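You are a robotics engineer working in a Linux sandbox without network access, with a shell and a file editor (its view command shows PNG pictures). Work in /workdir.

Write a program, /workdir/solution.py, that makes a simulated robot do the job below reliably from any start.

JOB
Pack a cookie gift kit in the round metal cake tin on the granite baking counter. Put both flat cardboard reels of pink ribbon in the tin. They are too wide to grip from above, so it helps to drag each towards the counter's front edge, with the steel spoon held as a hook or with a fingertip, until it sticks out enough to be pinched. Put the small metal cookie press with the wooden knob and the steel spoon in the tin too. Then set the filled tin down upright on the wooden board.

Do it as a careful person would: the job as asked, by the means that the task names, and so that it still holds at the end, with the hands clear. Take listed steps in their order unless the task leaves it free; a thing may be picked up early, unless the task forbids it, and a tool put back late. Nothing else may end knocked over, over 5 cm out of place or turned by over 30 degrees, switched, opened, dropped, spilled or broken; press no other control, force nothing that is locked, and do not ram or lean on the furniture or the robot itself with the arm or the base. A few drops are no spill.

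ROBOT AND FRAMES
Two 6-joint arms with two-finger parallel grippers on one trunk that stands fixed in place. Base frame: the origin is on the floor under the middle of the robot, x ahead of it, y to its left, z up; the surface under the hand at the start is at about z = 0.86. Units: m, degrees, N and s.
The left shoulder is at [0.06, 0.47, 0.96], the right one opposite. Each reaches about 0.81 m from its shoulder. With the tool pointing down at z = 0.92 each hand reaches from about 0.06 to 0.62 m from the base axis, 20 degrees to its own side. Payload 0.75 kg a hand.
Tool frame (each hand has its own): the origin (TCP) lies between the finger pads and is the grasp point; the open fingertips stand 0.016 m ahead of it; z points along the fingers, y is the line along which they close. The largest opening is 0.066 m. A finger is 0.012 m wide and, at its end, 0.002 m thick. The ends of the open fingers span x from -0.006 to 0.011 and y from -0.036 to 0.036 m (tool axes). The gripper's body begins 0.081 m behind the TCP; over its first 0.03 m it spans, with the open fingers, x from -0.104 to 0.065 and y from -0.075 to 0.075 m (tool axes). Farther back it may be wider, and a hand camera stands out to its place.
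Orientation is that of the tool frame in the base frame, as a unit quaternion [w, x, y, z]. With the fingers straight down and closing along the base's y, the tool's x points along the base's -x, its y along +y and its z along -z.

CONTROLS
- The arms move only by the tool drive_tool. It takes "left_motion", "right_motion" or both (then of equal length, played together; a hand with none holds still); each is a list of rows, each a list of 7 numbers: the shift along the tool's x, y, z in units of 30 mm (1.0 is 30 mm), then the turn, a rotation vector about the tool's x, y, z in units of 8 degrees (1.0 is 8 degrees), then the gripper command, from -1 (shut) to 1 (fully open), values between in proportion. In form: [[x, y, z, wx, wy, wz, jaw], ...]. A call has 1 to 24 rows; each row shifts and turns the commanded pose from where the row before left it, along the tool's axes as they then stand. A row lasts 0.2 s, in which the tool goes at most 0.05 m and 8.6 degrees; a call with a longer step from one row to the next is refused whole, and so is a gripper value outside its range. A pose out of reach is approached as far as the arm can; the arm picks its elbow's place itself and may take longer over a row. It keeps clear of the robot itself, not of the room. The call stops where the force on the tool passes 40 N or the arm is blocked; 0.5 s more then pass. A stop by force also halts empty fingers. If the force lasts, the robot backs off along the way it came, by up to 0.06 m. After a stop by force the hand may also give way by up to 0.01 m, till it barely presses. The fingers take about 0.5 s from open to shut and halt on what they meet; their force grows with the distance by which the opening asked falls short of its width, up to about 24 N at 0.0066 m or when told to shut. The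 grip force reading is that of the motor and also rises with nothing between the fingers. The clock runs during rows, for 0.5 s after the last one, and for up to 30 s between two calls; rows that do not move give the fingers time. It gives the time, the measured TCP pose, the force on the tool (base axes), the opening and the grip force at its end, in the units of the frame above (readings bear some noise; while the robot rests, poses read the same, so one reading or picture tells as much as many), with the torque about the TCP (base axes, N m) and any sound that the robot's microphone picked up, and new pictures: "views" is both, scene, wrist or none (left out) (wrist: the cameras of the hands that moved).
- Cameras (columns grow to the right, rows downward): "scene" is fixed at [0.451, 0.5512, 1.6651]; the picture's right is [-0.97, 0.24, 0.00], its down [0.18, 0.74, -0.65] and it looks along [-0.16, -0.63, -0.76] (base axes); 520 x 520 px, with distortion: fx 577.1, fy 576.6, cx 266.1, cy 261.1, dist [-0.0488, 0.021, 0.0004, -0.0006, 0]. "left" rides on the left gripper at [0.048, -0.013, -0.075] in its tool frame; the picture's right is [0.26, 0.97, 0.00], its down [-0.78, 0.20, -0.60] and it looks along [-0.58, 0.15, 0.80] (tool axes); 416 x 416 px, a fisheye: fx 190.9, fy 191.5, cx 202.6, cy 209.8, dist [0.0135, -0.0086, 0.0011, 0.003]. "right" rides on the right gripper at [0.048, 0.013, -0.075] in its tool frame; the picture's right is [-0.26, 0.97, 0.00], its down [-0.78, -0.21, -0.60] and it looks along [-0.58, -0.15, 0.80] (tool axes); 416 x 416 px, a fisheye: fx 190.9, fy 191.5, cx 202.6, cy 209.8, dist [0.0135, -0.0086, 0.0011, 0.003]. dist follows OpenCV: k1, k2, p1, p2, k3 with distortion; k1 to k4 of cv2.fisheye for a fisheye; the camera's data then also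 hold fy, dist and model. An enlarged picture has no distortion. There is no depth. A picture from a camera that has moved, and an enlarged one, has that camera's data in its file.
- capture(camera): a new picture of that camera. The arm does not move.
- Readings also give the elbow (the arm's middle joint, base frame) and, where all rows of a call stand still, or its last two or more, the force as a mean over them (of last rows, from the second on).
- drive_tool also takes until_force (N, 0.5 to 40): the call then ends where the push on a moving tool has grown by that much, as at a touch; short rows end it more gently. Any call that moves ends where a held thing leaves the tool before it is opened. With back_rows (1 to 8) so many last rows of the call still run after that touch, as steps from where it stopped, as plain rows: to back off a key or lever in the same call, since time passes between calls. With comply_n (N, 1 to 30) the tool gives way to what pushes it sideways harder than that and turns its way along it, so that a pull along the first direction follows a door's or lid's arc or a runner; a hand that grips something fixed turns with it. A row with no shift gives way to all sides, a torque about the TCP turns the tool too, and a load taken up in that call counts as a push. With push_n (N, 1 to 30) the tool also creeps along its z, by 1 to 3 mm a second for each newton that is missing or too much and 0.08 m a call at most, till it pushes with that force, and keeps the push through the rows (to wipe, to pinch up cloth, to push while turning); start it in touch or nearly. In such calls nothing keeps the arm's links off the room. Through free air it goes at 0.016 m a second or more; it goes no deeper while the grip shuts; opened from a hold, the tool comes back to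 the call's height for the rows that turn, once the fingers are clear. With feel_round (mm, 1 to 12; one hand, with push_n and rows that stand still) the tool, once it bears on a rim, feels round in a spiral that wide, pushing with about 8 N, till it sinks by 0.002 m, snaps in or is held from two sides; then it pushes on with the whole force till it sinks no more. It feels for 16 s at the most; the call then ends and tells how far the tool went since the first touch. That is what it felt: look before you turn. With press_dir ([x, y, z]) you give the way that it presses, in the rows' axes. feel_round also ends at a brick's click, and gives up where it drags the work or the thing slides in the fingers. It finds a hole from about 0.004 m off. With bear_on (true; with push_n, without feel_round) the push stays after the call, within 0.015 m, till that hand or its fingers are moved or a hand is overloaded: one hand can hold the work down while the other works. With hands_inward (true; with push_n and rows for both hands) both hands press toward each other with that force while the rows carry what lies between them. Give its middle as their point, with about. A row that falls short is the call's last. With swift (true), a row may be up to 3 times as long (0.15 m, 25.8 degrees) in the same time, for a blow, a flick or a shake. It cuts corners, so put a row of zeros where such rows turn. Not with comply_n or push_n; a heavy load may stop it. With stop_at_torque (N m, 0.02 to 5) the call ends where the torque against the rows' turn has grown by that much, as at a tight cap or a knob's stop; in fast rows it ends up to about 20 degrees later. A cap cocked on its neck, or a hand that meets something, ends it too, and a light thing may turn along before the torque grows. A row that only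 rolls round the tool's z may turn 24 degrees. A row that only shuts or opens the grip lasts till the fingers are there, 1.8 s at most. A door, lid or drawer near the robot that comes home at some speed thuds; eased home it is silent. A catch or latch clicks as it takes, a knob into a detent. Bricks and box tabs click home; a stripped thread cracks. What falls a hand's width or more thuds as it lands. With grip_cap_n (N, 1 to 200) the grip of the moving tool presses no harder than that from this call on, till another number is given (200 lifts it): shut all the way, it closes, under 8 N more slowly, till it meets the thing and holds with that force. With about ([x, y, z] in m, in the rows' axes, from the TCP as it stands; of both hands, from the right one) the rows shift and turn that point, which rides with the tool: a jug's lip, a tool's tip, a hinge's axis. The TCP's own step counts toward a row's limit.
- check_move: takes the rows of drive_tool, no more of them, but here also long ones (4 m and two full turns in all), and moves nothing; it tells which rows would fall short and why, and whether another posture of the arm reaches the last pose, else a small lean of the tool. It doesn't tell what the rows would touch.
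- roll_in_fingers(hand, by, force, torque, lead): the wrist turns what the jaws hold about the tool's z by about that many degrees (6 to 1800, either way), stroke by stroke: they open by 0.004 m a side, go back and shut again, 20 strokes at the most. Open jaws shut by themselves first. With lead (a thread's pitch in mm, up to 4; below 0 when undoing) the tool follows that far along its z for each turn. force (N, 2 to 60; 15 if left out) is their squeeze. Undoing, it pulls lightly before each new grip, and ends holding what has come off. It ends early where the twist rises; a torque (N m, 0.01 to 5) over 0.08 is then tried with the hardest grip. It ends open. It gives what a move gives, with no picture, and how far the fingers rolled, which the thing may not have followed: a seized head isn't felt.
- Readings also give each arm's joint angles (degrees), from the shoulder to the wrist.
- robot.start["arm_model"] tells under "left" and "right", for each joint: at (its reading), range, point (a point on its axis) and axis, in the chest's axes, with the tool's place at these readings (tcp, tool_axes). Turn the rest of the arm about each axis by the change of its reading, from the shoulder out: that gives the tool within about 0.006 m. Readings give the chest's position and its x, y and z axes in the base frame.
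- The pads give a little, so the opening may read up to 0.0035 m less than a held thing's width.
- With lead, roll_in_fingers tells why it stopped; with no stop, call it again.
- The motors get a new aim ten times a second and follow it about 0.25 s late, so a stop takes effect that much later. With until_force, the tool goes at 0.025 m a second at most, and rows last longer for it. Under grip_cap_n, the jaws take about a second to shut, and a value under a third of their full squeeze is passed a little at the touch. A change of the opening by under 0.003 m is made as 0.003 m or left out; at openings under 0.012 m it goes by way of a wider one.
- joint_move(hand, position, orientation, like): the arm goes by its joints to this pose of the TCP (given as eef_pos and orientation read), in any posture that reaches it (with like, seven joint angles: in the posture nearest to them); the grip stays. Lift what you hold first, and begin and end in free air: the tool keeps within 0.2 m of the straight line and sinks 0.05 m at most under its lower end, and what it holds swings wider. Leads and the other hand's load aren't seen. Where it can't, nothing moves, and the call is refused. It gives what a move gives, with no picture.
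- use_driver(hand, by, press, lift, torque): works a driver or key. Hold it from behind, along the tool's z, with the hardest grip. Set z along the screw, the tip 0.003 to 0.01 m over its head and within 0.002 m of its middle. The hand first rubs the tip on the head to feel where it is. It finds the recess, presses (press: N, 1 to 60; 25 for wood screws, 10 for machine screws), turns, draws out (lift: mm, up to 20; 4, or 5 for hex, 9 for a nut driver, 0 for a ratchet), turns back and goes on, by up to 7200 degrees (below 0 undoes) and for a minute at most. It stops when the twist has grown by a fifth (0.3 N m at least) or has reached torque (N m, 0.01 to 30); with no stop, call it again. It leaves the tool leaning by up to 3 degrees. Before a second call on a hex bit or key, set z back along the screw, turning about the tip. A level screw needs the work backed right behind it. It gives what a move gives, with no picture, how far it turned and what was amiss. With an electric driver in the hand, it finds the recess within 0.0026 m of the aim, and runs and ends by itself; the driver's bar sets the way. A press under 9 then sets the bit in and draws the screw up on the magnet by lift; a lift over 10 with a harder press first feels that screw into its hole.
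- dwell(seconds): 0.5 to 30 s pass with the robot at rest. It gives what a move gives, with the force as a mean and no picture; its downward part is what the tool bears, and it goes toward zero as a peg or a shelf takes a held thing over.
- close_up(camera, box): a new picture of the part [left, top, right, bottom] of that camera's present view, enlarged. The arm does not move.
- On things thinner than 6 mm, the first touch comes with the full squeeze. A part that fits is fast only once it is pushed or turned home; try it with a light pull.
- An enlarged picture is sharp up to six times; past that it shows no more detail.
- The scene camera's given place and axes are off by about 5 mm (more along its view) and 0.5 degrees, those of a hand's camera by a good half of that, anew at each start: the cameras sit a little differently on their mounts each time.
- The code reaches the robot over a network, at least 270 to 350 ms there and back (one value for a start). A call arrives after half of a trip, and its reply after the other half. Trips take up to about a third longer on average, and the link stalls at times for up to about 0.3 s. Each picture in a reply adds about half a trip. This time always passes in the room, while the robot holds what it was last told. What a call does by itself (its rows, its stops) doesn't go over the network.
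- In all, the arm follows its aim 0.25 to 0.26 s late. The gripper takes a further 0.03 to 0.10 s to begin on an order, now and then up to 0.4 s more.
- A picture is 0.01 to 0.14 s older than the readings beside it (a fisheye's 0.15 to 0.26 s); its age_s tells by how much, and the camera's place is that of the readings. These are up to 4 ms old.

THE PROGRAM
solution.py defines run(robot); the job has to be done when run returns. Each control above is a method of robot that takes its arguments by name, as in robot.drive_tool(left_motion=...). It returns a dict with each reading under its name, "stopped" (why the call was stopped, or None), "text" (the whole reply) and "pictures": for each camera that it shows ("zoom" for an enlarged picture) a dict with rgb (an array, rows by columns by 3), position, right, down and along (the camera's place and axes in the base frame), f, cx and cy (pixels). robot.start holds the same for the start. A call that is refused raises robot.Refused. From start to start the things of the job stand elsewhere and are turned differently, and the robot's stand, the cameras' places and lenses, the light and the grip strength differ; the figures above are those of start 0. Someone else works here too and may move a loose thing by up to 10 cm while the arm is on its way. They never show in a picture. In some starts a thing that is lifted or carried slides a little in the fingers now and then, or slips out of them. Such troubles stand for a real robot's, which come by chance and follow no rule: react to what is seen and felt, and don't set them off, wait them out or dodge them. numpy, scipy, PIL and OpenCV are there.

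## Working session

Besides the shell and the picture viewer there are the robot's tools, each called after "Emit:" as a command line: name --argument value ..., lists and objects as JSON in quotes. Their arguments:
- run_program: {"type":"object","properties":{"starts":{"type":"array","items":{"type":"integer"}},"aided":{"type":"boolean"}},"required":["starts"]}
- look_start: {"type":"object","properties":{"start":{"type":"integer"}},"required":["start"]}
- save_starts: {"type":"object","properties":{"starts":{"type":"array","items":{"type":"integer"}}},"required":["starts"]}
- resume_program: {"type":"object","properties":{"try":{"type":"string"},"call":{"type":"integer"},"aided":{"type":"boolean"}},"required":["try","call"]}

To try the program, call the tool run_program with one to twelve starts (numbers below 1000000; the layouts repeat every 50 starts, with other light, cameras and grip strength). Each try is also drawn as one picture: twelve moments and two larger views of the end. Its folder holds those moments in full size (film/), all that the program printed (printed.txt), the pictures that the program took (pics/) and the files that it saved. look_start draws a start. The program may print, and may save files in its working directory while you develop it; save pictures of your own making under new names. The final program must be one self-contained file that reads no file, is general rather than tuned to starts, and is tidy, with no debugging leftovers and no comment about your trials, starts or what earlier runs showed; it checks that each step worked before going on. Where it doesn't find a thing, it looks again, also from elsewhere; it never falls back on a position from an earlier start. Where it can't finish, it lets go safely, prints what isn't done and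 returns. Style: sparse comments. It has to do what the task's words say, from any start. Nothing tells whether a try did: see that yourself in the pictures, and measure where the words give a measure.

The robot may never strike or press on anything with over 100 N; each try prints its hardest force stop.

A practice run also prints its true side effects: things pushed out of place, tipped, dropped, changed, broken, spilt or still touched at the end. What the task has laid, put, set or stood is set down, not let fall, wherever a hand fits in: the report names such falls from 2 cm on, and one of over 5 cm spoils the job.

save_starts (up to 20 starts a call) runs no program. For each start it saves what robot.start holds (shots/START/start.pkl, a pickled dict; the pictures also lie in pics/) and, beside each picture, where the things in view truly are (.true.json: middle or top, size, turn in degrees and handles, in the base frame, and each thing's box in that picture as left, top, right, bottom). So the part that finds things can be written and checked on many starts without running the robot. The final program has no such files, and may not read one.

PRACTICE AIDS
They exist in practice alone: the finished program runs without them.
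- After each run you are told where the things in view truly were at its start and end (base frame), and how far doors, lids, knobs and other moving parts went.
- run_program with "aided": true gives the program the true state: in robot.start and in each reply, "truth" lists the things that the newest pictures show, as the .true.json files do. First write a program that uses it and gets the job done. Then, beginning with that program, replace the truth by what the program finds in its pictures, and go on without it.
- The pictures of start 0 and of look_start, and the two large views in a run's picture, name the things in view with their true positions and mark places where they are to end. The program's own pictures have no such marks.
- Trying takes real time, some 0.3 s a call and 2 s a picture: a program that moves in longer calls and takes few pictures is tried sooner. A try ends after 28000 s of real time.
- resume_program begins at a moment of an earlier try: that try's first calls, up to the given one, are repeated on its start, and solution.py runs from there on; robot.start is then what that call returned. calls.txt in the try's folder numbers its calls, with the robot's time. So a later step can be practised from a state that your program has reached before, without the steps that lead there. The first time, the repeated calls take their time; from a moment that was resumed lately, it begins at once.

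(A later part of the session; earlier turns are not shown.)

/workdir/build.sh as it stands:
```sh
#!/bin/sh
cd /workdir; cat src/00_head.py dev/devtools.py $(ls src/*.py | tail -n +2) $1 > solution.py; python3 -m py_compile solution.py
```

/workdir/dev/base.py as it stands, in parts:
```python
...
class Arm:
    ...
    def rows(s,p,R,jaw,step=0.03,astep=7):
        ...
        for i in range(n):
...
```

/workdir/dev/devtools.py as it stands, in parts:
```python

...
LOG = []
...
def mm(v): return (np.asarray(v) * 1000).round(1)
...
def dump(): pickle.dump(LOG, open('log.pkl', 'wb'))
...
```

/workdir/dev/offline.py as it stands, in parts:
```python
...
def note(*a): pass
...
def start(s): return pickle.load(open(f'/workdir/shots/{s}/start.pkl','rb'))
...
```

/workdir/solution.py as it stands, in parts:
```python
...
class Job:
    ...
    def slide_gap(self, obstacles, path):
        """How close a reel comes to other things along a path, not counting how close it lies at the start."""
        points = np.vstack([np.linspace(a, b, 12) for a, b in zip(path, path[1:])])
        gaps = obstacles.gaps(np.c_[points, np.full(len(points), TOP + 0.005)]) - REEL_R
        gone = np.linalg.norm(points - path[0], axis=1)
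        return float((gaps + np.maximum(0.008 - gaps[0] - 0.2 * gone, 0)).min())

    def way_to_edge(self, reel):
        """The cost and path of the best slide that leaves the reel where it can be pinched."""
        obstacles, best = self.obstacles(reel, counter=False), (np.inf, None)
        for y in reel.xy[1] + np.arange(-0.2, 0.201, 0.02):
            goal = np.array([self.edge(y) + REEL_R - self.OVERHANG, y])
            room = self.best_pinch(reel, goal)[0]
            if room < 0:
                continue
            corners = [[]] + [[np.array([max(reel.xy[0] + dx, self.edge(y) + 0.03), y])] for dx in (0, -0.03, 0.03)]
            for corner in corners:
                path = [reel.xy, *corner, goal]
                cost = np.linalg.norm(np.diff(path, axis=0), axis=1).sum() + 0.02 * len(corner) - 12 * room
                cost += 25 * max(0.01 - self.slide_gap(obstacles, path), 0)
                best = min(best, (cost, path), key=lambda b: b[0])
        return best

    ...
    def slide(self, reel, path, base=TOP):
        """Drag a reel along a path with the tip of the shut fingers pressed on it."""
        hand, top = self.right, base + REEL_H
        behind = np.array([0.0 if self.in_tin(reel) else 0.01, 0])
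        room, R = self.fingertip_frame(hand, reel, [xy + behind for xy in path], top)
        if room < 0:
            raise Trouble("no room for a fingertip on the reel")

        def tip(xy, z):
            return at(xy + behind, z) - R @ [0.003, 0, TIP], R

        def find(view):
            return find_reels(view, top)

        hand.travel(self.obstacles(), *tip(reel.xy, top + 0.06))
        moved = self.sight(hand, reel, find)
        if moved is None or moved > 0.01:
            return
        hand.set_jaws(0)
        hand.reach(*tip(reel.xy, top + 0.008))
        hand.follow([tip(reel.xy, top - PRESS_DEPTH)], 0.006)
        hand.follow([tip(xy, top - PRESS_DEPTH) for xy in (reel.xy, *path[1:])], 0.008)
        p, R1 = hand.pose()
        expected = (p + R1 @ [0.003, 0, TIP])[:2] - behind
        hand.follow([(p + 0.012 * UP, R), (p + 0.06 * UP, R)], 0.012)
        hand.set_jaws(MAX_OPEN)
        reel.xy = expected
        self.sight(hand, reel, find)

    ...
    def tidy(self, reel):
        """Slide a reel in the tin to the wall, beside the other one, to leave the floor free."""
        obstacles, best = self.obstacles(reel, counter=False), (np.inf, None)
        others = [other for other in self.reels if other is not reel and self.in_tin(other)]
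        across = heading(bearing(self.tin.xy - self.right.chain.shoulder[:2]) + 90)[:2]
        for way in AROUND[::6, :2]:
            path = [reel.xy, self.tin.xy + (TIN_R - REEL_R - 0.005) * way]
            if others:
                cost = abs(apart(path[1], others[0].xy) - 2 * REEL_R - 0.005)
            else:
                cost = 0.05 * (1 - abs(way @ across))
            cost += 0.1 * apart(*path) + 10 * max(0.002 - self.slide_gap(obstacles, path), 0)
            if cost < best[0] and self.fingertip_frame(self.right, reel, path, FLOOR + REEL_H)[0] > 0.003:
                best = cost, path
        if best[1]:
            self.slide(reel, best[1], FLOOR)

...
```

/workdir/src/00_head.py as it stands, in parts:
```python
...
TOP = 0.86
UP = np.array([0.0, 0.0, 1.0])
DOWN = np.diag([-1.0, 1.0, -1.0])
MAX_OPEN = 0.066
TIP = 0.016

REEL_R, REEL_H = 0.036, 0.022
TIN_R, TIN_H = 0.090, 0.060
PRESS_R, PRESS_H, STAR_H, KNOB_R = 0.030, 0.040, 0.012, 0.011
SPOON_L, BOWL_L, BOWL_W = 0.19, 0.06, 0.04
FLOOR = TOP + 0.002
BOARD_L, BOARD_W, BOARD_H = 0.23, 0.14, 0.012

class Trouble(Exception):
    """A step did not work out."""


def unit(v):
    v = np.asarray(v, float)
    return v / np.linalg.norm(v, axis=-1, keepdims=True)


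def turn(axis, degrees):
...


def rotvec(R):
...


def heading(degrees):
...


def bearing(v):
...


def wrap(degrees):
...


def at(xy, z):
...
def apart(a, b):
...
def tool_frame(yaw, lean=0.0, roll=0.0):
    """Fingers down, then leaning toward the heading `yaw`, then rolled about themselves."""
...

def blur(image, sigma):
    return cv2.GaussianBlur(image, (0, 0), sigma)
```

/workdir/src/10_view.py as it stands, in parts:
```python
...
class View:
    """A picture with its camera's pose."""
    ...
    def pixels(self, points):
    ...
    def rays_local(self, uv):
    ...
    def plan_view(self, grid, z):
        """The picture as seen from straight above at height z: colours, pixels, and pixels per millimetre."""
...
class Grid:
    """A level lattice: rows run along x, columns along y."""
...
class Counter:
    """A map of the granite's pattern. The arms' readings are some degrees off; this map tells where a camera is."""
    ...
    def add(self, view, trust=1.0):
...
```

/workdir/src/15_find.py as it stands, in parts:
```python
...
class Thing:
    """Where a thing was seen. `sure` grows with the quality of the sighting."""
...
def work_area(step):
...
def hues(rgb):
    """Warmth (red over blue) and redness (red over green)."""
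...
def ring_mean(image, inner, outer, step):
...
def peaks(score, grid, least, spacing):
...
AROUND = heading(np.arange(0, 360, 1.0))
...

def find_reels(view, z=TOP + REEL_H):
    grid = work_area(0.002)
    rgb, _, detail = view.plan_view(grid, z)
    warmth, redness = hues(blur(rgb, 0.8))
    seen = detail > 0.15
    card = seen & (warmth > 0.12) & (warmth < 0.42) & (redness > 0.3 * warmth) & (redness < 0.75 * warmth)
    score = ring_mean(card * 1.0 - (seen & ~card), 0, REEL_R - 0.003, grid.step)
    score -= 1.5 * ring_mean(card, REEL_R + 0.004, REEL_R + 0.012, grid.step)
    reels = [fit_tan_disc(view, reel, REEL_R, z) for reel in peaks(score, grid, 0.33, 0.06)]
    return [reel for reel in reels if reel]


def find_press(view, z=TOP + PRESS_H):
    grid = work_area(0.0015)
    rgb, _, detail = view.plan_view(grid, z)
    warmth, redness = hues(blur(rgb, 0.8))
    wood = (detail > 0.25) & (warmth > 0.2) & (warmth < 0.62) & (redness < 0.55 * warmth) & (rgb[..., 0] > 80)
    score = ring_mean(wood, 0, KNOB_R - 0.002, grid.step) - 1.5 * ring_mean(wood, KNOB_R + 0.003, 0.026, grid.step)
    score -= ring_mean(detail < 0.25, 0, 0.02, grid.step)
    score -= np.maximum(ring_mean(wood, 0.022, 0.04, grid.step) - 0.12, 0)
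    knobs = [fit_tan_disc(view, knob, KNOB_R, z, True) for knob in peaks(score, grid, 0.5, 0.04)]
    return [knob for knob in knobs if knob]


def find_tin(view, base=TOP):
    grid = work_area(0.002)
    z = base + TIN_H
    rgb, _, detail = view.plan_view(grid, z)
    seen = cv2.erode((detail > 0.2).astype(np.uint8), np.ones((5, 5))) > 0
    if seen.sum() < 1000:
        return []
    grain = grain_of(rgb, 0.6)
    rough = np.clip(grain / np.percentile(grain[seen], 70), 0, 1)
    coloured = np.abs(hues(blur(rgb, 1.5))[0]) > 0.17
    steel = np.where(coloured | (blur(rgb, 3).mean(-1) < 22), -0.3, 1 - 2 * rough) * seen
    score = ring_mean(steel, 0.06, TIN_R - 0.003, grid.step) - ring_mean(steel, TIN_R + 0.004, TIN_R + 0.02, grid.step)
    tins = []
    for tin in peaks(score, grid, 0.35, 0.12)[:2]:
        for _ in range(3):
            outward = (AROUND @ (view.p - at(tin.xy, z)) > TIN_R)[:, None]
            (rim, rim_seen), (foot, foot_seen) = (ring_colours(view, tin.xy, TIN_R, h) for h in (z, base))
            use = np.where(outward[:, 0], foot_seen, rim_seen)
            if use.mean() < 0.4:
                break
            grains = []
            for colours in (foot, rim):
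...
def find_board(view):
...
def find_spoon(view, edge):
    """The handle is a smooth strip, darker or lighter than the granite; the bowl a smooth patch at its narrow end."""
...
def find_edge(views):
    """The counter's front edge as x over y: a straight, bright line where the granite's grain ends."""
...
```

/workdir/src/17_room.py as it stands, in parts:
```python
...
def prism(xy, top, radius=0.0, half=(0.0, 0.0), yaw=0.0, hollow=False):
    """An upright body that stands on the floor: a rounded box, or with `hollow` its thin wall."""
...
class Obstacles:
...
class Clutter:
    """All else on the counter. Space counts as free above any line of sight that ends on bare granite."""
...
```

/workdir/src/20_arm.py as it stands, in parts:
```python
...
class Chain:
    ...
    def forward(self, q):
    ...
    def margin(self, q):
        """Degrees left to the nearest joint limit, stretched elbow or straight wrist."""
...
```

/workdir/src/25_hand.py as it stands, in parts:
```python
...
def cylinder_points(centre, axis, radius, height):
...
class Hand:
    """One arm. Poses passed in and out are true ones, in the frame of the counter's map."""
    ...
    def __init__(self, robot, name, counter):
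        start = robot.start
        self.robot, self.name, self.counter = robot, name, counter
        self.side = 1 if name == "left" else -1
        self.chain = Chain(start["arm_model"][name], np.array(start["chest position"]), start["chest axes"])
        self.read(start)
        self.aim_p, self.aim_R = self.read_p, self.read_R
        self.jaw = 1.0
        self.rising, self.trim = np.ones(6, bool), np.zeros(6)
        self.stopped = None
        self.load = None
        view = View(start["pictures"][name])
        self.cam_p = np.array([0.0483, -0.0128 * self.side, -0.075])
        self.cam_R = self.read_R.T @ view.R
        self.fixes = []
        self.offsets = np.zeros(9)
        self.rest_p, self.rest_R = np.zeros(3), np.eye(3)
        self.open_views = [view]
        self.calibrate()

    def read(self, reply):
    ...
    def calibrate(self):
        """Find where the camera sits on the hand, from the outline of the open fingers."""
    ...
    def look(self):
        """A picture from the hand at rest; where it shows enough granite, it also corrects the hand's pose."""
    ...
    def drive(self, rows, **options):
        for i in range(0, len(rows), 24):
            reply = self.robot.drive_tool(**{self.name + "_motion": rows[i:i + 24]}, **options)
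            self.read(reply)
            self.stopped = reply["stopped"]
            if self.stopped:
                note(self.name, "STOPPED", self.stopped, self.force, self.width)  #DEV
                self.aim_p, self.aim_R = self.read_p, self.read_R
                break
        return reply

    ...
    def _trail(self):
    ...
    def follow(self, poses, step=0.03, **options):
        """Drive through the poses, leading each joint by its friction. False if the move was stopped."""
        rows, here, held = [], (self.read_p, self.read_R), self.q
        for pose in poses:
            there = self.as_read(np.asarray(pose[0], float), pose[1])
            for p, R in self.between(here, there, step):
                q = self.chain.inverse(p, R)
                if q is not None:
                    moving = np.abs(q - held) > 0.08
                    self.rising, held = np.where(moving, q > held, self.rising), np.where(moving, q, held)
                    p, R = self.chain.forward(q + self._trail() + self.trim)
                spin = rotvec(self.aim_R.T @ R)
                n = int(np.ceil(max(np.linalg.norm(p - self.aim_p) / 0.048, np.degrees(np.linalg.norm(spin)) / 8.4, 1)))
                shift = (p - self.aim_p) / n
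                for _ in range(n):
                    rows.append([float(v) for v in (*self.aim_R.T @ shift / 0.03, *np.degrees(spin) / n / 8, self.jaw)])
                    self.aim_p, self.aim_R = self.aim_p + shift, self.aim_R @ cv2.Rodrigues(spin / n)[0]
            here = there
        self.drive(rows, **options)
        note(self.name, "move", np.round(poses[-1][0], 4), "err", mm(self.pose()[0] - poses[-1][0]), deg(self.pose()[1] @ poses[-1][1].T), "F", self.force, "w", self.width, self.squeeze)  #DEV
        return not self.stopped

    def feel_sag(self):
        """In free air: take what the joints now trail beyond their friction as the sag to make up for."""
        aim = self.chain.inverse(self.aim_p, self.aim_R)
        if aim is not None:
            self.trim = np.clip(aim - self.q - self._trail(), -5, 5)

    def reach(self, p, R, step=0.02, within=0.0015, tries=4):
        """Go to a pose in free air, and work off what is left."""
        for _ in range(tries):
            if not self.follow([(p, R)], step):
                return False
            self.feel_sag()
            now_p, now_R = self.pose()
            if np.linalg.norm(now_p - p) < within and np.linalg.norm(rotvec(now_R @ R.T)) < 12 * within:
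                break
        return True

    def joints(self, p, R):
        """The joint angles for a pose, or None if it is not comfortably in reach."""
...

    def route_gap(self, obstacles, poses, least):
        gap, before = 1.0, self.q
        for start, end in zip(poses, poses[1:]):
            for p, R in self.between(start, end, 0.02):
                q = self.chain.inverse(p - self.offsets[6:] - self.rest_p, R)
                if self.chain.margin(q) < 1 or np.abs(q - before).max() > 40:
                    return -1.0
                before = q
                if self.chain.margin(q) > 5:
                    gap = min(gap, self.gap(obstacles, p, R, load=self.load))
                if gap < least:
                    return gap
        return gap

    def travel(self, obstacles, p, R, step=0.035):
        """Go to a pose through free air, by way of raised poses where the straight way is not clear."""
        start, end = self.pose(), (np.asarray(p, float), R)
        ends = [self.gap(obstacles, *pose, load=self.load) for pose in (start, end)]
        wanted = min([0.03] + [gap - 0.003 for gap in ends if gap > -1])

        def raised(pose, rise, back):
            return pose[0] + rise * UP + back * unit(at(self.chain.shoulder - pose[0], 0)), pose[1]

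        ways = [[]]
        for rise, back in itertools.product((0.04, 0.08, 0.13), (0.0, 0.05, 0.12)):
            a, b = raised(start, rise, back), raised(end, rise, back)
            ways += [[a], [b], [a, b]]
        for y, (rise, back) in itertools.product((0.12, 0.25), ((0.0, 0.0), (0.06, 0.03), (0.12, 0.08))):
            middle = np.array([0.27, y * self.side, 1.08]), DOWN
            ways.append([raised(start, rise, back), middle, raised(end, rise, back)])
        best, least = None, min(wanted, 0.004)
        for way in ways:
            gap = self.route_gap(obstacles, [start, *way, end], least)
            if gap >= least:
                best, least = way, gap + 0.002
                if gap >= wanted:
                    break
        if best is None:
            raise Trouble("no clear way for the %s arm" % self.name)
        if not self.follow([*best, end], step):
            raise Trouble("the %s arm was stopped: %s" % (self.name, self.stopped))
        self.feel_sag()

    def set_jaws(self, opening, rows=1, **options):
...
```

```bash
cd /workdir && python3 - <<'E'
p='/workdir/src/00_head.py'
s=open(p).read()
s=s.replace("FLOOR = TOP + 0.002\n","").replace("TIN_R, TIN_H = 0.090, 0.060","TIN_R, TIN_H, TIN_FLOOR = 0.090, 0.060, 0.003").replace("REEL_R, REEL_H = 0.036, 0.022","REEL_R, REEL_H, RIBBON_R = 0.036, 0.022, 0.0315").replace("TIP = 0.016\n","TIP = 0.016\nFINGERTIP = np.array([0.003, 0.0, TIP])\n")
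s=s.replace('''    """A step did not work out."""
''','''    """A step did not work out."""


class Moved(Trouble):
    """A thing is not where the step was planned for."""
''')
s=s.replace('''def blur(image''','''def choose(options, room, enough, least):
    """The first option with enough room, else the roomiest one above `least`, else None."""
    best = None
    for option in options:
        r = room(option)
        if r >= enough:
            return option
        if r > least:
            best, least = option, r
    return best


def blur(image''')
open(p,'w').write(s)

p='/workdir/src/15_find.py'
s=open(p).read()
s=s.replace('''def find_reels(view, z=TOP + REEL_H):
    grid = work_area(0.002)
    rgb, _, detail = view.plan_view(grid, z)''','''def find_reels(view, level):
    grid = work_area(0.002)
    rgb, _, detail = view.plan_view(grid, TOP + REEL_H + 0.003)''').replace("REEL_R, z) for reel in","REEL_R, level(reel.xy) + REEL_H) for reel in")
s=s.replace('''def find_press(view, z=TOP + PRESS_H):
    grid = work_area(0.0015)
    rgb, _, detail = view.plan_view(grid, z)''','''def find_press(view, level):
    grid = Grid(0.16, 0.66, -0.38, 0.32, 0.0015)
    rgb, _, detail = view.plan_view(grid, TOP + PRESS_H + 0.003)''').replace("KNOB_R, z, True) for","KNOB_R, level(knob.xy) + PRESS_H, True) for")
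s=s.replace('''    tins = []
    for tin in peaks(score, grid, 0.35, 0.12)[:2]:''','''    score /= ring_mean(seen, 0.06, TIN_R + 0.02, grid.step) + 0.3
    tins = []
    for tin in peaks(score, grid, 0.27, 0.08)[:3]:''').replace("def find_tin(view, base=TOP)","def find_tin(view, base)")
s=s.replace('''def find_tin(view''','''def find_held_reel(view, hand):
    """The middle of a pinched reel in tool axes, from the angle that its ribbon spans."""
    rgb = blur(view.rgb * view.balance, 0.7)
    warmth, redness = hues(rgb)
    pink = (redness > 0.25) & (redness > 0.9 * warmth) & (rgb[..., 0] - rgb[..., 1] > 18)
    count, labels, stats, _ = cv2.connectedComponentsWithStats(pink.astype(np.uint8))
    if count < 2 or stats[1:, 4].max() < 800:
        return None
    rays = view.rays_local(np.argwhere(labels == 1 + stats[1:, 4].argmax())[:, ::-1]) @ hand.cam_R.T
    low, high = np.percentile(np.arctan2(rays[:, 0], rays[:, 2]), [0.3, 99.7])
    way = np.array([np.sin((low + high) / 2), 0, np.cos((low + high) / 2)])
    return hand.cam_p * [1, 0, 1] + way * RIBBON_R / np.sin((high - low) / 2)


def find_tin(view''')
open(p,'w').write(s)

p='/workdir/src/25_hand.py'
s=open(p).read()
s=s.replace('''            if self.stopped:
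                note(self.name, "STOPPED", self.stopped, self.force, self.width)  #DEV
                self.aim_p, self.aim_R = self.read_p, self.read_R
                break
''','''            if self.stopped or "short" in reply["text"]:
                note(self.name, "STOPPED", self.stopped, self.force, self.width, [(k, v) for k, v in reply.items() if not k.startswith(("left_", "right_", "chest", "text", "truth", "pictures"))])  #DEV
                self.stopped = self.stopped or "fell short"
                self.aim_p, self.aim_R = self.chain.forward(self.q + self._trail())
                self.trim = np.zeros(6)
                break
''')
s=s.replace('''            here = there
''','''            rows.append([0.0] * 6 + [self.jaw])
            here = there
''').replace("        self.drive(rows, **options)\n        note(self.name, \"move\"","        self.drive(rows[:-1], **options)\n        note(self.name, \"move\"")
s=s.replace('''            self.trim = np.clip(aim - self.q - self._trail(), -5, 5)
''','''            self.trim = aim - self.q - self._trail()
        if aim is None or np.abs(self.trim).max() > 2.5:
            note(self.name, "RESYNC", self.trim)  #DEV
            self.aim_p, self.aim_R = self.chain.forward(self.q + self._trail())
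            self.trim = np.zeros(6)
''')
s=s.replace('''        """Drive through the poses, leading each joint by its friction. False if the move was stopped."""''','''        """Drive through the poses, leading each joint by its friction."""''')
s=s.replace('''        return not self.stopped
''','''        if self.stopped:
            raise Trouble("the %s arm stopped: %s" % (self.name, self.stopped))
''')
s=s.replace('''            if not self.follow([(p, R)], step):
                return False
            self.feel_sag()''','''            self.follow([(p, R)], step)
            self.feel_sag()''').replace('''                break
        return True
''','''                break
''')
s=s.replace('''        if not self.follow([*best, end], step):
            raise Trouble("the %s arm was stopped: %s" % (self.name, self.stopped))
''','''        self.follow([*best, end], step)
''')
s=s.replace('''    def route_gap(self''','''    def room(self, obstacles, poses, opening, load=None):
        gap = 1.0
        for p, R in poses:
            gap = min(gap, self.gap(obstacles, p, R, opening, load))
            if gap < 0:
                break
        return gap

    def route_gap(self''')
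s=s.replace("wanted = min([0.03] +","wanted = min([0.03 if self.load is None else 0.018] +")
s=s.replace("(0.04, 0.08, 0.13), (0.0, 0.05, 0.12)","(0.02, 0.045, 0.08, 0.13), (0.0, 0.05, 0.12)")
s=s.replace('''        def raised(pose, rise, back):
            return pose[0] + rise * UP + back * unit(at(self.chain.shoulder - pose[0], 0)), pose[1]
''','''        def aside(pose, rise, back):
            return pose[0] + rise * UP + back * unit(at(self.chain.shoulder - pose[0], 0)), pose[1]
''').replace("raised(start","aside(start").replace("raised(end","aside(end")
s=s.replace("def within","def within").replace("within=0.0015, tries=4","within=0.002, tries=3")
open(p,'w').write(s)
E
cat > src/30_job.py <<'E'


# ---------------------------------------------------------------- what is where

class Scene:
    """What the cameras have shown of the counter."""
    PARK = np.array([0.10, 0.27, 1.12])

    def __init__(self, robot):
        self.robot = robot
        self.counter = Counter()
        self.hands = self.right, self.left = [Hand(robot, name, self.counter) for name in ("right", "left")]
        self.edge = self.clutter = self.tin = self.board = self.press = self.spoon = None
        self.reels = []
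        self.tin_base = TOP

    def in_tin(self, xy):
        return self.tin is not None and apart(xy, self.tin.xy) < TIN_R

    def level(self, xy):
        return self.tin_base + TIN_FLOOR if self.in_tin(xy) else TOP

    def contents(self):
        return [thing for thing in (*self.reels, self.press, self.spoon) if thing and self.in_tin(thing.xy)]

    def shift_tin(self, xy, turned=0.0):
        for thing in self.contents():
            thing.xy, thing.yaw = xy + turn(UP, turned)[:2, :2] @ (thing.xy - self.tin.xy), thing.yaw + turned
            thing.sure = 0
        self.tin.xy = np.array(xy)

    def prisms(self, *without):
        prisms = [prism(reel.xy, self.level(reel.xy) + REEL_H, REEL_R) for reel in self.reels if reel not in without]
        if self.tin and self.tin not in without:
            prisms.append(prism(self.tin.xy, self.tin_base + TIN_H, TIN_R, hollow=True))
        if self.board and self.board not in without:
            prisms.append(prism(self.board.xy, TOP + BOARD_H, 0, (BOARD_L / 2, BOARD_W / 2), self.board.yaw))
        if self.press and self.press not in without:
            xy, base = self.press.xy, self.level(self.press.xy)
            prisms += [prism(xy, base + STAR_H, PRESS_R), prism(xy, base + PRESS_H, KNOB_R)]
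        if self.spoon and self.spoon not in without:
            xy, yaw, base = self.spoon.xy, self.spoon.yaw, self.level(self.spoon.xy)
            slope = 0.36 * self.in_tin(xy)
            for s, radius in ((0.065, BOWL_W / 2), (0.02, 0.006), (-0.015, 0.006), (-0.05, 0.006), (-0.08, 0.006)):
                prisms.append(prism(xy + s * heading(yaw)[:2], base + 0.008 + slope * (0.1 - s), radius, (0.012, 0), yaw))
        return prisms

    def obstacles(self, *without, counter=True):
        prisms = self.prisms(*without) + [prism((-0.1, 0), 0.81, 0, (0.27, 0.62))]
        if counter:
            yaw = -np.degrees(np.arctan(self.edge[1]))
            prisms.append(prism(at((self.edge(0), 0), 0) + 0.5 * heading(yaw), TOP, 0, (0.5, 2), yaw))
        return Obstacles(prisms, self.clutter)

    def parking(self, hand):
        return self.PARK * [1, hand.side, 1], DOWN

    def park(self, hand):
        if np.linalg.norm(hand.pose()[0] - self.parking(hand)[0]) < 0.04:
            return
        if self.clutter:
            hand.travel(self.obstacles(), *self.parking(hand))
        else:
            hand.follow([self.parking(hand)], 0.04)

    def go(self, hand, p, R, *without):
        self.park(self.left if hand is self.right else self.right)
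        if self.clutter:
            hand.travel(self.obstacles(*without), p, R)
        else:
            hand.follow([(p, R)], 0.04)

    def map_counter(self):
        scene = View(self.robot.start["pictures"]["scene"])
        self.counter.add(scene, 0.3)
        for hands in ((), self.hands):
            for hand in hands:
                self.park(hand)
            for y in (-0.22, 0.12):
                middle = np.array([0.41, y, TOP])
                half = min(0.27 * scene.f[0] / np.linalg.norm(middle - scene.p), scene.size / 2)
                u, v = np.clip(scene.pixels(middle), half, scene.size - half)
                box = [int(u - half), int(v - half), int(u + half), int(v + half)]
                self.counter.add(View(self.robot.close_up(camera="scene", box=box)["pictures"]["zoom"]))

    def survey(self):
        """Look over the whole counter with both hands, and find everything anew."""
        views = []
        for hand, stops in ((self.left, ((0.30, 0.15, 1.08, 0), (0.42, 0.06, 1.06, 18), (0.33, 0.07, 1.08, 0))),
                            (self.right, ((0.36, -0.30, 1.08, 0), (0.47, -0.18, 1.06, 12), (0.34, -0.08, 1.08, 0)))):
            for x, y, z, lean in stops:
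                self.go(hand, np.array([x, y, z]), tool_frame(-25 * hand.side * (lean > 0), lean))
                view = hand.look()
                hand.open_views.append(view)
                if view.located:
                    self.counter.add(view)
                    views.append(view)
            hand.calibrate()
        self.edge = self.edge or find_edge(views)

        def best(find, *more):
            return max((thing for view in views for thing in find(view, *more)), key=lambda t: t.sure, default=None)

        self.tin, self.board = best(find_tin, self.tin_base), best(find_board)
        self.press = best(find_press, self.level)
        self.spoon = best(find_spoon, self.edge)
        self.reels = []
        for reel in sorted((reel for view in views for reel in find_reels(view, self.level)), key=lambda t: -t.sure):
            if len(self.reels) < 2 and all(apart(reel.xy, other.xy) > 0.05 for other in self.reels):
                self.reels.append(reel)
        self.clutter = Clutter(views, self.edge, Obstacles(self.prisms() + [prism(self.tin.xy, TOP, TIN_R)]))
        note("survey", self.edge.c, [(n, t.xy.round(4), round(t.sure, 2), round(t.yaw)) for n, t in (("tin", self.tin), ("board", self.board), ("press", self.press), ("spoon", self.spoon), *(("reel", r) for r in self.reels))])  #DEV
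        LOG.append(dict(tag="clutter", height=self.clutter.height))  #DEV

    def observe(self, hand, *wanted):
        """Look, and bring up to date what is in view. Returns the things that were seen."""
        view, seen = hand.look(), []
        self.view = view
        if not view.located:
            return seen

        def update(things, sightings, clearly):
            pairs = sorted(itertools.product(things, sightings), key=lambda pair: apart(pair[0].xy, pair[1].xy))
            for thing, sighting in pairs:
                gone = apart(thing.xy, sighting.xy)
                if thing in seen or sighting not in sightings or gone > (0.16 if sighting.sure > clearly else 0.012):
                    continue
                sightings.remove(sighting)
                seen.append(thing)
                if sighting.sure > 0.6 * thing.sure or (gone > 0.007 and sighting.sure > clearly):
                    if thing is self.tin and gone > 0.007:
                        self.shift_tin(sighting.xy)
                    thing.xy, thing.yaw, thing.sure = sighting.xy, sighting.yaw, sighting.sure
                note("  seen", self.name_of(thing), sighting.xy.round(4), round(sighting.sure, 2), "gone", mm(gone))  #DEV

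        update([self.tin], find_tin(view, self.tin_base), 0.05)
        update(self.reels, find_reels(view, self.level), 0.12)
        update([self.press] if self.press else [], find_press(view, self.level), 0.15)
        update([self.board], [board for board in find_board(view) if board.sure > 1.25], 0)
        if self.spoon in wanted:
            update([self.spoon], [spoon for spoon in find_spoon(view, self.edge) if spoon.sure > 1.3], 1.5)
        return seen

    def name_of(self, thing):
        return next((name for name in ("tin", "board", "press", "spoon") if getattr(self, name) is thing), "reel")

    def look_down_on(self, hand, thing, height):
        obstacles, now = self.obstacles(), hand.pose()[1]

        def pose(R):
            return at(thing.xy, TOP + height) + height * ([0, 0, -1] - unit(R @ [-0.08, 0, 1])) * [1, 1, 0] - R @ hand.cam_p, R

        frames = sorted(((lean + 0.1 * np.degrees(np.linalg.norm(rotvec(now.T @ R))), R)
                         for lean, yaw, roll in itertools.product((0, 10, 20, 30, 40), range(-60, 61, 30), (0, -90, 90))
                         for R in [tool_frame(yaw, lean, roll)]), key=lambda pair: pair[0])
        view = choose([pose(R) for _, R in frames], lambda pose: hand.gap(obstacles, *pose, load=hand.load), 0.02, 0.005)
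        if view is None:
            return []
        self.go(hand, *view)
        return self.observe(hand, thing)

    def find_again(self, hand, thing):
        for height in (0.23, 0.30):
            seen = self.look_down_on(hand, thing, height)
            if thing in seen:
                return seen
        raise Trouble("the %s is not to be seen" % self.name_of(thing))

    def confirm(self, hand, thing, within=0.008):
        """Look from where the hand stands, and go on only if the thing lies where it was expected."""
        xy, yaw = thing.xy, thing.yaw
        if thing not in self.observe(hand, thing):
            here = hand.pose()
            self.find_again(hand, thing)
            if apart(xy, thing.xy) < within:
                self.go(hand, *here)
                hand.look()
        if apart(xy, thing.xy) > within or (thing is self.spoon and abs(wrap(thing.yaw - yaw)) > 8):
            raise Moved("the %s has moved" % self.name_of(thing))
E
cat > src/40_steps.py <<'E'


# ---------------------------------------------------------------- the job

def raised(pose, by):
    return pose[0] + by * UP, pose[1]


def backed(pose, by):
    return pose[0] - by * pose[1][:, 2], pose[1]


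def tip_at(point, R):
    return point - R @ FINGERTIP, R


def upper_normal(R):
    return R[:, 1] * np.sign(R[2, 1])


def facing(hand, xy, spread, step=15):
    """Headings round the one in which the arm reaches out to a place, the most natural first."""
    ahead = 0.7 * bearing(xy - hand.chain.shoulder[:2])
    return [ahead + d for d in sorted(range(-spread, spread + 1, step), key=abs)]


class Job(Scene):
    OVERHANG = 0.024

    def close_on(self, hand, pose, opening, back=0.03):
        """From a little way off: open so far, go in and shut."""
        hand.set_jaws(opening)
        hand.reach(*backed(pose, back))
        hand.follow([pose], 0.008)
        hand.set_jaws(0, 4)

    def check_hold(self, hand, name, least, most):
        if not least < hand.width < most:
            raise Trouble("the %s is not in the fingers" % name)

    def over_tin(self, hand, plan):
        """Bring the load to the first pose of a plan that is made for the tin as it stands then."""
        for _ in range(4):
            poses = plan()
            if poses is None:
                raise Trouble("no room in the tin")
            xy = self.tin.xy
            self.go(hand, *poses[0])
            try:
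                self.confirm(hand, self.tin)
                return [(p + at(self.tin.xy - xy, 0), R) for p, R in poses]
            except Moved:
                self.find_again(hand, self.tin)
        raise Trouble("the tin keeps moving")

    def floor_spots(self, radius):
        """Places on the tin's floor, and the room round a disc of this radius at each."""
        rings = [r * AROUND[::n, :2] for r, n in ((0, 360), (0.015, 40), (0.03, 20), (0.04, 15), (0.05, 12))]
        spots = self.tin.xy + np.vstack(rings)
        points = np.c_[spots, np.full(len(spots), self.tin_base + 0.01)]
        return spots, Obstacles(self.prisms(self.board)).gaps(points) - radius

    # ---- reels

    def overhang(self, xy):
        return self.edge(xy[1]) + REEL_R - xy[0]

    def pinch_pose(self, xy, R):
        """The pose that has the lower finger just under an overhanging reel and clear of the counter."""
        rim = at(xy, TOP) - REEL_R * unit(at(R[:, 2], 0))
        depth = min((self.edge(rim[1]) - rim[0] - 0.005) / R[0, 2], 0.024)
        return rim + R @ ([0, 0, depth] - FINGERTIP) + 0.024 * upper_normal(R), R

    def pinch_room(self, reel, xy, R):
        pose = self.pinch_pose(xy, R)
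        if self.right.chain.margin(self.right.joints(*pose)) < 12:
            return -1
        return self.right.room(self.obstacles(reel, counter=False), (pose, backed(pose, 0.04)), 0.064)

    def pinch_frame(self, reel, xy, lean=66):
        frames = [tool_frame(yaw, lean, -90) for yaw in (0, -10, 10, -20, 20, -30)]
        return choose(frames, lambda R: self.pinch_room(reel, xy, R), 0.012, 0.002)

    def slide_gap(self, obstacles, path):
        """How close a reel comes to other things along a path, not counting how close it lies at the start."""
        points = np.vstack([np.linspace(a, b, 12) for a, b in zip(path, path[1:])])
        gaps = obstacles.gaps(np.c_[points, np.full(len(points), self.level(path[0]) + 0.004)]) - REEL_R
        gone = np.linalg.norm(points - path[0], axis=1)
        return float((gaps + np.maximum(0.008 - gaps[0] - 0.2 * gone, 0)).min())

    def way_to_edge(self, reel):
        """The cost and path of the best slide that leaves the reel where it can be pinched."""
        obstacles, best = self.obstacles(reel, counter=False), (np.inf, None)
        for y in reel.xy[1] + np.arange(-0.2, 0.201, 0.02):
            goal = np.array([self.edge(y) + REEL_R - self.OVERHANG, y])
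            R = self.pinch_frame(reel, goal)
            if R is None:
                continue
            awkward = 12 * max(0.012 - self.pinch_room(reel, goal, R), 0) + 0.1 * abs(R[1, 2])
            corners = [[]] + [[np.array([max(reel.xy[0] + dx, self.edge(y) + 0.03), y])] for dx in (0, -0.03, 0.03)]
            for corner in corners:
                path = [reel.xy, *corner, goal]
                cost = np.linalg.norm(np.diff(path, axis=0), axis=1).sum() + 0.02 * len(corner) + awkward
                cost += 25 * max(0.01 - self.slide_gap(obstacles, path), 0)
                best = min(best, (cost, path), key=lambda b: b[0])
        return best

    def fingertip_frame(self, reel, path):
        hand, obstacles, top = self.right, self.obstacles(reel), self.level(reel.xy) + REEL_H

        def room(R):
            ends = [tip_at(at(xy, top), R) for xy in path]
            return hand.room(obstacles, ends + [raised(ends[0], 0.06), raised(ends[-1], 0.06)], 0)

        frames = [tool_frame(yaw, lean, roll) for lean in (0, 12, 24, 35) for roll in (0, -90)
                  for yaw in ((0, 30, -30, 60) if lean == 0 else facing(hand, reel.xy, 40, 20))]
        return choose(frames, room, 0.01, 0.003)

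    def slide(self, reel, path):
        """Drag a reel along a path with the tip of the shut fingers pressed on it."""
        hand, top = self.right, self.level(reel.xy) + REEL_H
        behind = np.array([0.0 if self.in_tin(reel.xy) else 0.01, 0])
        R = self.fingertip_frame(reel, [xy + behind for xy in path])
        if R is None:
            raise Trouble("no room for a fingertip on the reel")

        def tip(xy, height):
            return tip_at(at(xy + behind, top + height), R)

        self.go(hand, *tip(reel.xy, 0.06))
        self.confirm(hand, reel)
        hand.set_jaws(0)
        hand.reach(*tip(reel.xy, 0.009))
        hand.follow([tip(reel.xy, -0.004)], 0.006)
        hand.follow([tip(xy, -0.004) for xy in (reel.xy, *path[1:])], 0.008)
        here = hand.pose()
        reel.xy, reel.sure = (here[0] + here[1] @ FINGERTIP)[:2] - behind, 0
        hand.follow([raised(here, 0.012), raised(here, 0.06)], 0.012)
        hand.set_jaws(MAX_OPEN)
        if reel not in self.observe(hand):
            self.find_again(hand, reel)

    def pinch(self, reel):
        hand = self.right
        R = self.pinch_frame(reel, reel.xy)
        self.go(hand, *raised(backed(self.pinch_pose(reel.xy, R), 0.05), 0.045))
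        self.confirm(hand, reel, 0.005)
        pose = self.pinch_pose(reel.xy, R)
        self.close_on(hand, pose, 0.064)
        self.check_hold(hand, "reel", 0.015, 0.04)
        self.reels.remove(reel)
        hand.load = cylinder_points(np.array([0, 0, 0.035]), [0, 1, 0], REEL_R, REEL_H)
        hand.follow([raised(pose, 0.05)], 0.01)

    def held_reel(self, view):
        hand = self.right
        self.check_hold(hand, "reel", 0.015, 0.03)
        middle = find_held_reel(view, hand)
        note("held", None if middle is None else mm(middle))  #DEV
        if middle is None:
            raise Trouble("the reel is not in the fingers")
        hand.load = cylinder_points(middle, [0, 1, 0], REEL_R, REEL_H)
        return middle

    def lay_poses(self, held, xy, yaw, lean):
        """Over the rim; the held reel touching the floor; the lower finger having let it down; up again."""
        R0, R1, ahead = tool_frame(yaw, 30, -90), tool_frame(yaw, lean, -90), heading(yaw)
        foot = at(xy, self.tin_base + TIN_FLOOR) + REEL_R * ahead
        touch = foot - R0 @ (held + [0, 0, REEL_R]) + REEL_H / 2 * upper_normal(R0), R0
        clear = tip_at(foot - 0.076 * ahead + 0.018 * UP + MAX_OPEN / 2 * upper_normal(R1), R1)
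        return [raised(touch, 0.08), touch, clear, raised(clear, 0.07)]

    def plan_lay(self, held):
        hand, obstacles = self.right, self.obstacles(counter=False)
        spots, rooms = self.floor_spots(REEL_R)

        def room(option):
            poses = self.lay_poses(held, spots[option[0]], *option[1:])
            gap = min(rooms[option[0]], hand.room(obstacles, poses[2:], MAX_OPEN))
            return gap if gap < 0 else min(gap, hand.room(obstacles, poses[:2], MAX_OPEN, hand.load))

        options = itertools.product(np.argsort(-rooms)[:14], facing(hand, self.tin.xy, 75), (30, 20, 10))
        best = choose(options, room, 0.012, -0.004)
        note("lay", best, best and room(best))  #DEV
        return best and self.lay_poses(held, spots[best[0]], *best[1:])

    def lay(self):
        """Stand the held reel on its far edge in the tin, and let it down along the lower finger."""
        hand = self.right
        held = self.held_reel(hand.look())
        over, touch, clear, away = self.over_tin(hand, lambda: self.plan_lay(held))
        slid = touch[1] @ (self.held_reel(self.view) - held)
        touch = touch[0] - slid, touch[1]
        hand.reach(*raised(touch, 0.07))
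        hand.reach(*raised(touch, 0.012), 0.012)
        hand.follow([touch], 0.006)
        self.check_hold(hand, "reel", 0.015, 0.035)
        hand.load = None
        hand.set_jaws(MAX_OPEN, 6)
        hand.follow([clear], 0.004)
        hand.follow([away], 0.015)
        reel = Thing(touch[0] + touch[1] @ (held + [0, 0, REEL_R]) - REEL_R * unit(at(touch[1][:, 2], 0)), 0)
        self.reels.append(reel)
        self.find_again(hand, reel)
        return reel

    def tidy(self, reel):
        """Slide a reel in the tin to the wall, beside the other one, to leave the floor free."""
        obstacles = self.obstacles(reel, self.board, counter=False)
        others = [other for other in self.reels if other is not reel and self.in_tin(other.xy)]
        across = heading(bearing(self.tin.xy - self.right.chain.shoulder[:2]) + 90)[:2]

        def cost(path):
            beside = abs(apart(path[1], others[0].xy) - 2 * REEL_R - 0.005) if others else -abs((path[1] - self.tin.xy) @ across)
            return beside + 0.1 * apart(*path) + 10 * max(0.002 - self.slide_gap(obstacles, path), 0)

        paths = sorted(([reel.xy, self.tin.xy + (TIN_R - REEL_R - 0.005) * way] for way in AROUND[::6, :2]), key=cost)
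        for path in paths[:12]:
            if self.fingertip_frame(reel, path) is not None:
                return self.slide(reel, path)

    def pack_reel(self):
        ways = [(self.way_to_edge(reel), reel) for reel in self.reels if not self.in_tin(reel.xy)]
        (cost, path), reel = min(ways, key=lambda way: way[0][0])
        note("slide", cost, np.round(path, 4), self.overhang(reel.xy))  #DEV
        if self.overhang(reel.xy) < 0.018 or self.pinch_frame(reel, reel.xy) is None:
            if path is None:
                raise Trouble("no way to the edge for a reel")
            return self.slide(reel, path)
        self.pinch(reel)
        self.tidy(self.lay())

    # ---- cookie press

    def knob_pose(self, xy, R):
        return tip_at(at(xy, self.level(xy) + 0.027) + 0.009 * R[:, 2], R)

    def press_load(self, R):
        p, _ = self.knob_pose(np.zeros(2), R)
        return (cylinder_points(at((0, 0), TOP + STAR_H / 2), UP, PRESS_R, STAR_H) - p) @ R

    def plan_press_down(self, hand, lean):
        obstacles = self.obstacles(self.press, self.board, counter=False)
        spots, rooms = self.floor_spots(PRESS_R)
        spare = np.minimum(rooms + PRESS_R, np.linalg.norm(spots[:, None] - spots, axis=2) - PRESS_R).max(1)
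        order = np.argsort(-np.minimum(rooms, 0.008) - 0.2 * spare)[:16]

        def room(option):
            pose = self.knob_pose(spots[option[0]], tool_frame(option[1], lean))
            return min(rooms[option[0]] + 0.002, hand.room(obstacles, (pose, raised(pose, 0.078)), 0.04))

        best = choose(itertools.product(order, facing(hand, self.tin.xy, 90)), room, 0.008, 0.004)
        if best:
            pose = self.knob_pose(spots[best[0]], tool_frame(best[1], lean))
            return [raised(pose, 0.078), pose]

    def pack_press(self):
        press, obstacles = self.press, self.obstacles(self.press)
        for lean, hand in itertools.product((0, 12, 22, 32), self.hands):
            def room(R):
                pose = self.knob_pose(press.xy, R)
                return hand.room(obstacles, (pose, backed(pose, 0.06), raised(pose, 0.03)), 0.044)

            R = choose([tool_frame(yaw, lean) for yaw in facing(hand, press.xy, 90)], room, 0.012, 0.006)
            if R is not None and self.plan_press_down(hand, lean):
                break
        else:
            return self.bring_tin_near()
        note("press", hand.name, lean)  #DEV
        self.go(hand, *backed(self.knob_pose(press.xy, R), 0.06))
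        self.confirm(hand, press)
        pose = self.knob_pose(press.xy, R)
        self.close_on(hand, pose, 0.044)
        self.check_hold(hand, "press", 0.01, 0.027)
        self.press, hand.load = None, self.press_load(R)
        hand.follow([raised(pose, 0.03)], 0.01)
        over, down = self.over_tin(hand, lambda: self.plan_press_down(hand, lean))
        self.check_hold(hand, "press", 0.01, 0.027)
        hand.reach(*raised(down, 0.068))
        hand.reach(*raised(down, 0.012), 0.012)
        hand.follow([raised(down, -0.001)], 0.006)
        self.let_go(hand, down, 0.04)
        self.press = Thing(down[0] + down[1] @ [0.003, 0, TIP - 0.009], 0)
        self.find_again(hand, self.press)

    def let_go(self, hand, pose, opening, rise=0.075):
        hand.load = None
        hand.set_jaws(opening, 3)
        hand.follow([raised(pose, rise)], 0.012)
        hand.set_jaws(MAX_OPEN)

    # ---- spoon

    def spoon_pose(self, grip, middle, frame):
        """The tool's pose for a grip (place along the handle, lean, roll) on a spoon whose x axis runs to its bowl."""
        along, lean, roll = grip
        return tip_at(middle + frame @ [along, 0, -0.003], frame @ tool_frame(0, lean, roll))

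    def spoon_load(self, grip):
        bowl = np.c_[AROUND[::30, :2] * [BOWL_L / 2, BOWL_W / 2] + [0.065, 0], np.full(12, -0.002)]
        handle = np.linspace([-SPOON_L / 2, 0, 0], [0.035, 0, 0], 14)
        p, R = self.spoon_pose(grip, np.zeros(3), np.eye(3))
        return (np.vstack([bowl, handle]) - p) @ R

    def spoon_rests(self):
        """Ways for the spoon to lie, bowl on the floor and handle on the rim: room, middle, frame."""
        things, wall = Obstacles(self.prisms(self.tin, self.board, self.spoon)), Obstacles([prism(self.tin.xy, 2, TIN_R, hollow=True)])
        outline = self.spoon_load((0, 0, 0)) @ DOWN.T + self.spoon_pose((0, 0, 0), np.zeros(3), np.eye(3))[0]
        rests = []
        for yaw, aside, inside in itertools.product(range(0, 360, 10), (0, -0.015, 0.015, -0.03, 0.03), (0.165, 0.15)):
            frame = turn(UP, yaw) @ turn([0, 1, 0], np.degrees(np.arcsin((TIN_H - TIN_FLOOR - 0.001) / inside)))
            rim = at(self.tin.xy, self.tin_base + TIN_H + 0.002) + turn(UP, yaw) @ [-np.sqrt(TIN_R ** 2 - aside ** 2), aside, 0]
            middle = rim + frame[:, 0] * (inside - SPOON_L / 2)
            points = middle + outline @ frame.T
            rests.append((min(things.gaps(points).min(), wall.gaps(points[:12]).min()), middle, frame))
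        return sorted(rests, key=lambda rest: -min(rest[0], 0.008))

    def plan_spoon_down(self, hand, grip, rests):
        obstacles = self.obstacles(self.spoon, self.board, counter=False)

        def room(rest):
            pose = self.spoon_pose(grip, *rest[1:])
            return min(rest[0] + 0.004, hand.room(obstacles, (pose, raised(pose, 0.075)), 0.022))

        best = choose(rests[:60], room, 0.008, 0.002)
        if best:
            pose = self.spoon_pose(grip, *best[1:])
            return [raised(pose, 0.075), pose, best[1:]]

    def pack_spoon(self):
        spoon, obstacles, rests = self.spoon, self.obstacles(self.spoon, counter=False), self.spoon_rests()

        def pick(grip):
            return self.spoon_pose(grip, at(spoon.xy, TOP + 0.003), turn(UP, spoon.yaw))

        for lean, hand, along, roll in itertools.product((0, 12, -12, 22, -22), self.hands[::-1], (-0.015, 0, -0.035), (0, 180)):
            grip = along, lean, roll
            if hand.room(obstacles, (pick(grip), backed(pick(grip), 0.08)), 0.026) > 0.005 and self.plan_spoon_down(hand, grip, rests):
                break
        else:
            return self.bring_tin_near()
        note("spoon", hand.name, grip)  #DEV
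        self.go(hand, *backed(pick(grip), 0.08))
        self.confirm(hand, spoon, 0.015)
        pose = pick(grip)
        self.close_on(hand, raised(pose, -0.002), 0.026, 0.015)
        hand.look()  #DEV
        hand.follow([raised(pose, 0.025)], 0.008)
        self.check_hold(hand, "spoon", 0.002, 0.014)
        self.spoon, hand.load = None, self.spoon_load(grip)
        over, down, (middle, frame) = self.over_tin(hand, lambda: self.plan_spoon_down(hand, grip, self.spoon_rests()))
        self.check_hold(hand, "spoon", 0.002, 0.014)
        hand.reach(*raised(down, 0.065))
        hand.reach(*raised(down, 0.012), 0.012)
        hand.follow([raised(down, 0.001)], 0.006)
        hand.look()  #DEV
        self.let_go(hand, down, 0.022)
        self.spoon = Thing(middle, 0, bearing(frame[:, 0]))
        self.find_again(hand, self.tin)

    # ---- tin

    def wall_pose(self, grip, xy, base, turned=0.0):
        """The tool's pose for a grip (bearing on the rim, way along it, lean) on the tin's wall."""
        side, way, lean = grip
        point = at(xy, base + TIN_H - 0.034) + (TIN_R - 0.001) * heading(side + turned)
        return tip_at(point, tool_frame(side + turned + way, lean))

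    def tin_load(self, grip):
        p, R = self.wall_pose(grip, (0, 0), 0)
        return (cylinder_points(np.array([0, 0, TIN_H / 2]), UP, TIN_R, TIN_H) - p) @ R

    def plan_carry(self, hand, goals, base):
        """A grip on the tin's wall, a goal and a turn of the tin on the way there."""
        near = self.obstacles(self.tin)
        far = self.obstacles(self.tin, *self.contents(), *[self.board] * (base > TOP), counter=False)
        toward = bearing(hand.chain.shoulder[:2] - self.tin.xy)
        grips = []
        for lean, off, way in itertools.product((0, 15, -15, 25), sorted(range(-90, 91, 15), key=abs), (90, -90)):
            grip = toward + off, way, lean
            pose = self.wall_pose(grip, self.tin.xy, self.tin_base)
            if hand.room(near, (pose, raised(pose, 0.06)), 0.03) > 0.004:
                grips.append(grip)

        def room(option):
            goal, grip, turned = option
            pose = self.wall_pose(grip, goal, base, turned)
            if abs(wrap(hand.joints(*pose)[5]) if hand.joints(*pose) is not None else 999) > 165:
                return -1
            return hand.room(far, (pose, raised(pose, 0.06)), 0.03)

        for goal in goals:
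            plan = choose(itertools.product([goal], grips[:24], (0, 30, -30, 60, -60, 90, -90)), room, 0.025, 0.008)
            if plan:
                return plan

    def carry_tin(self, hand, plan, base):
        goal, grip, turned = plan
        note("carry", hand.name, plan)  #DEV
        tin = self.tin
        self.find_again(hand, tin)
        self.go(hand, *raised(self.wall_pose(grip, tin.xy, self.tin_base), 0.06))
        self.observe(hand)
        pose = self.wall_pose(grip, tin.xy, self.tin_base)
        hand.set_jaws(0.03)
        hand.reach(*raised(pose, 0.045))
        hand.follow([pose], 0.01)
        hand.set_jaws(0, 4)
        hand.look()  #DEV
        down = self.wall_pose(grip, goal, base, turned)
        rise = 0.035
        hand.follow([raised(pose, rise + base - self.tin_base)], 0.008)
        hand.feel_sag()
        hand.look()  #DEV
        hand.follow([raised(down, rise)], 0.015)
        hand.reach(*raised(down, rise))
        hand.look()  #DEV
        hand.trim[:] = 0
        hand.follow([raised(down, -0.001)], 0.006)
        hand.look()  #DEV
        self.let_go(hand, down, 0.026, 0.06)
        self.shift_tin(goal, turned)
        self.tin_base, tin.sure = base, 0
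        self.find_again(hand, tin)

    def bring_tin_near(self):
        """Move the tin along the counter to where both hands reach it well."""
        obstacles = self.obstacles(self.tin, *self.contents(), counter=False)
        spots = Grid(0.3, 0.56, -0.3, 0.12, 0.01).points(TOP + 0.005).reshape(-1, 3)
        spots = spots[(obstacles.gaps(spots) > TIN_R + 0.02) & (spots[:, 0] > self.edge(spots[:, 1]) + TIN_R + 0.02), :2]

        def stretch(xy):
            return max(apart(xy, self.left.chain.shoulder), apart(xy, self.right.chain.shoulder)) + 0.1 * apart(xy, self.tin.xy)

        def clear(xy):
            line = np.linspace(at(self.tin.xy, TOP + 0.02), at(xy, TOP + 0.02), 12)
            gaps = obstacles.gaps(line) - TIN_R
            return gaps.min() > min(gaps[0] - 0.002, 0.01)

        goals = [xy for xy in sorted(spots, key=stretch) if stretch(xy) < stretch(self.tin.xy) - 0.015 and clear(xy)]
        for hand in self.hands:
            plan = self.plan_carry(hand, goals[:12], TOP)
            if plan:
                return self.carry_tin(hand, plan, TOP)
        raise Trouble("the tin is out of reach")

    def set_tin_on_board(self):
        board = self.board
        along = heading(board.yaw)[:2] * np.sign(heading(board.yaw)[0])
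        spots = [board.xy + a * along + b * along[::-1] * [-1, 1] for a in (-0.02, -0.01, -0.03) for b in (0, -0.008, 0.008)]
        rim = TIN_R * AROUND[::10] + [0, 0, TOP + TIN_H]
        goals = sorted(spots, key=lambda xy: -min(self.clutter.gaps(rim + at(xy, 0)).min(), 0.012))
        for hand in self.hands[::-1]:
            plan = self.plan_carry(hand, goals[:3], TOP + BOARD_H)
            if plan:
                return self.carry_tin(hand, plan, TOP + BOARD_H)
        self.bring_tin_near()

    # ---- the whole

    def next_step(self):
        if not all(self.in_tin(reel.xy) for reel in self.reels):
            return self.pack_reel
        if not self.in_tin(self.press.xy):
            return self.pack_press
        if not self.in_tin(self.spoon.xy):
            return self.pack_spoon
        if self.tin_base == TOP:
            return self.set_tin_on_board
E
cat > dev/e7.py <<'E'

def run(robot):
    try:
        J=Job(robot); J.map_counter(); J.survey()
        for k in range(20):
            step=J.next_step()
            if step is None: break
            note('=====',step.__name__)
            try: step()
            except Moved as e: note('MOVED',e)
        for h in J.hands: J.park(h)
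    except Trouble as e: print('TROUBLE',e)
    finally: dump()
E
./build.sh dev/e7.py
```

```text
(no output)
```

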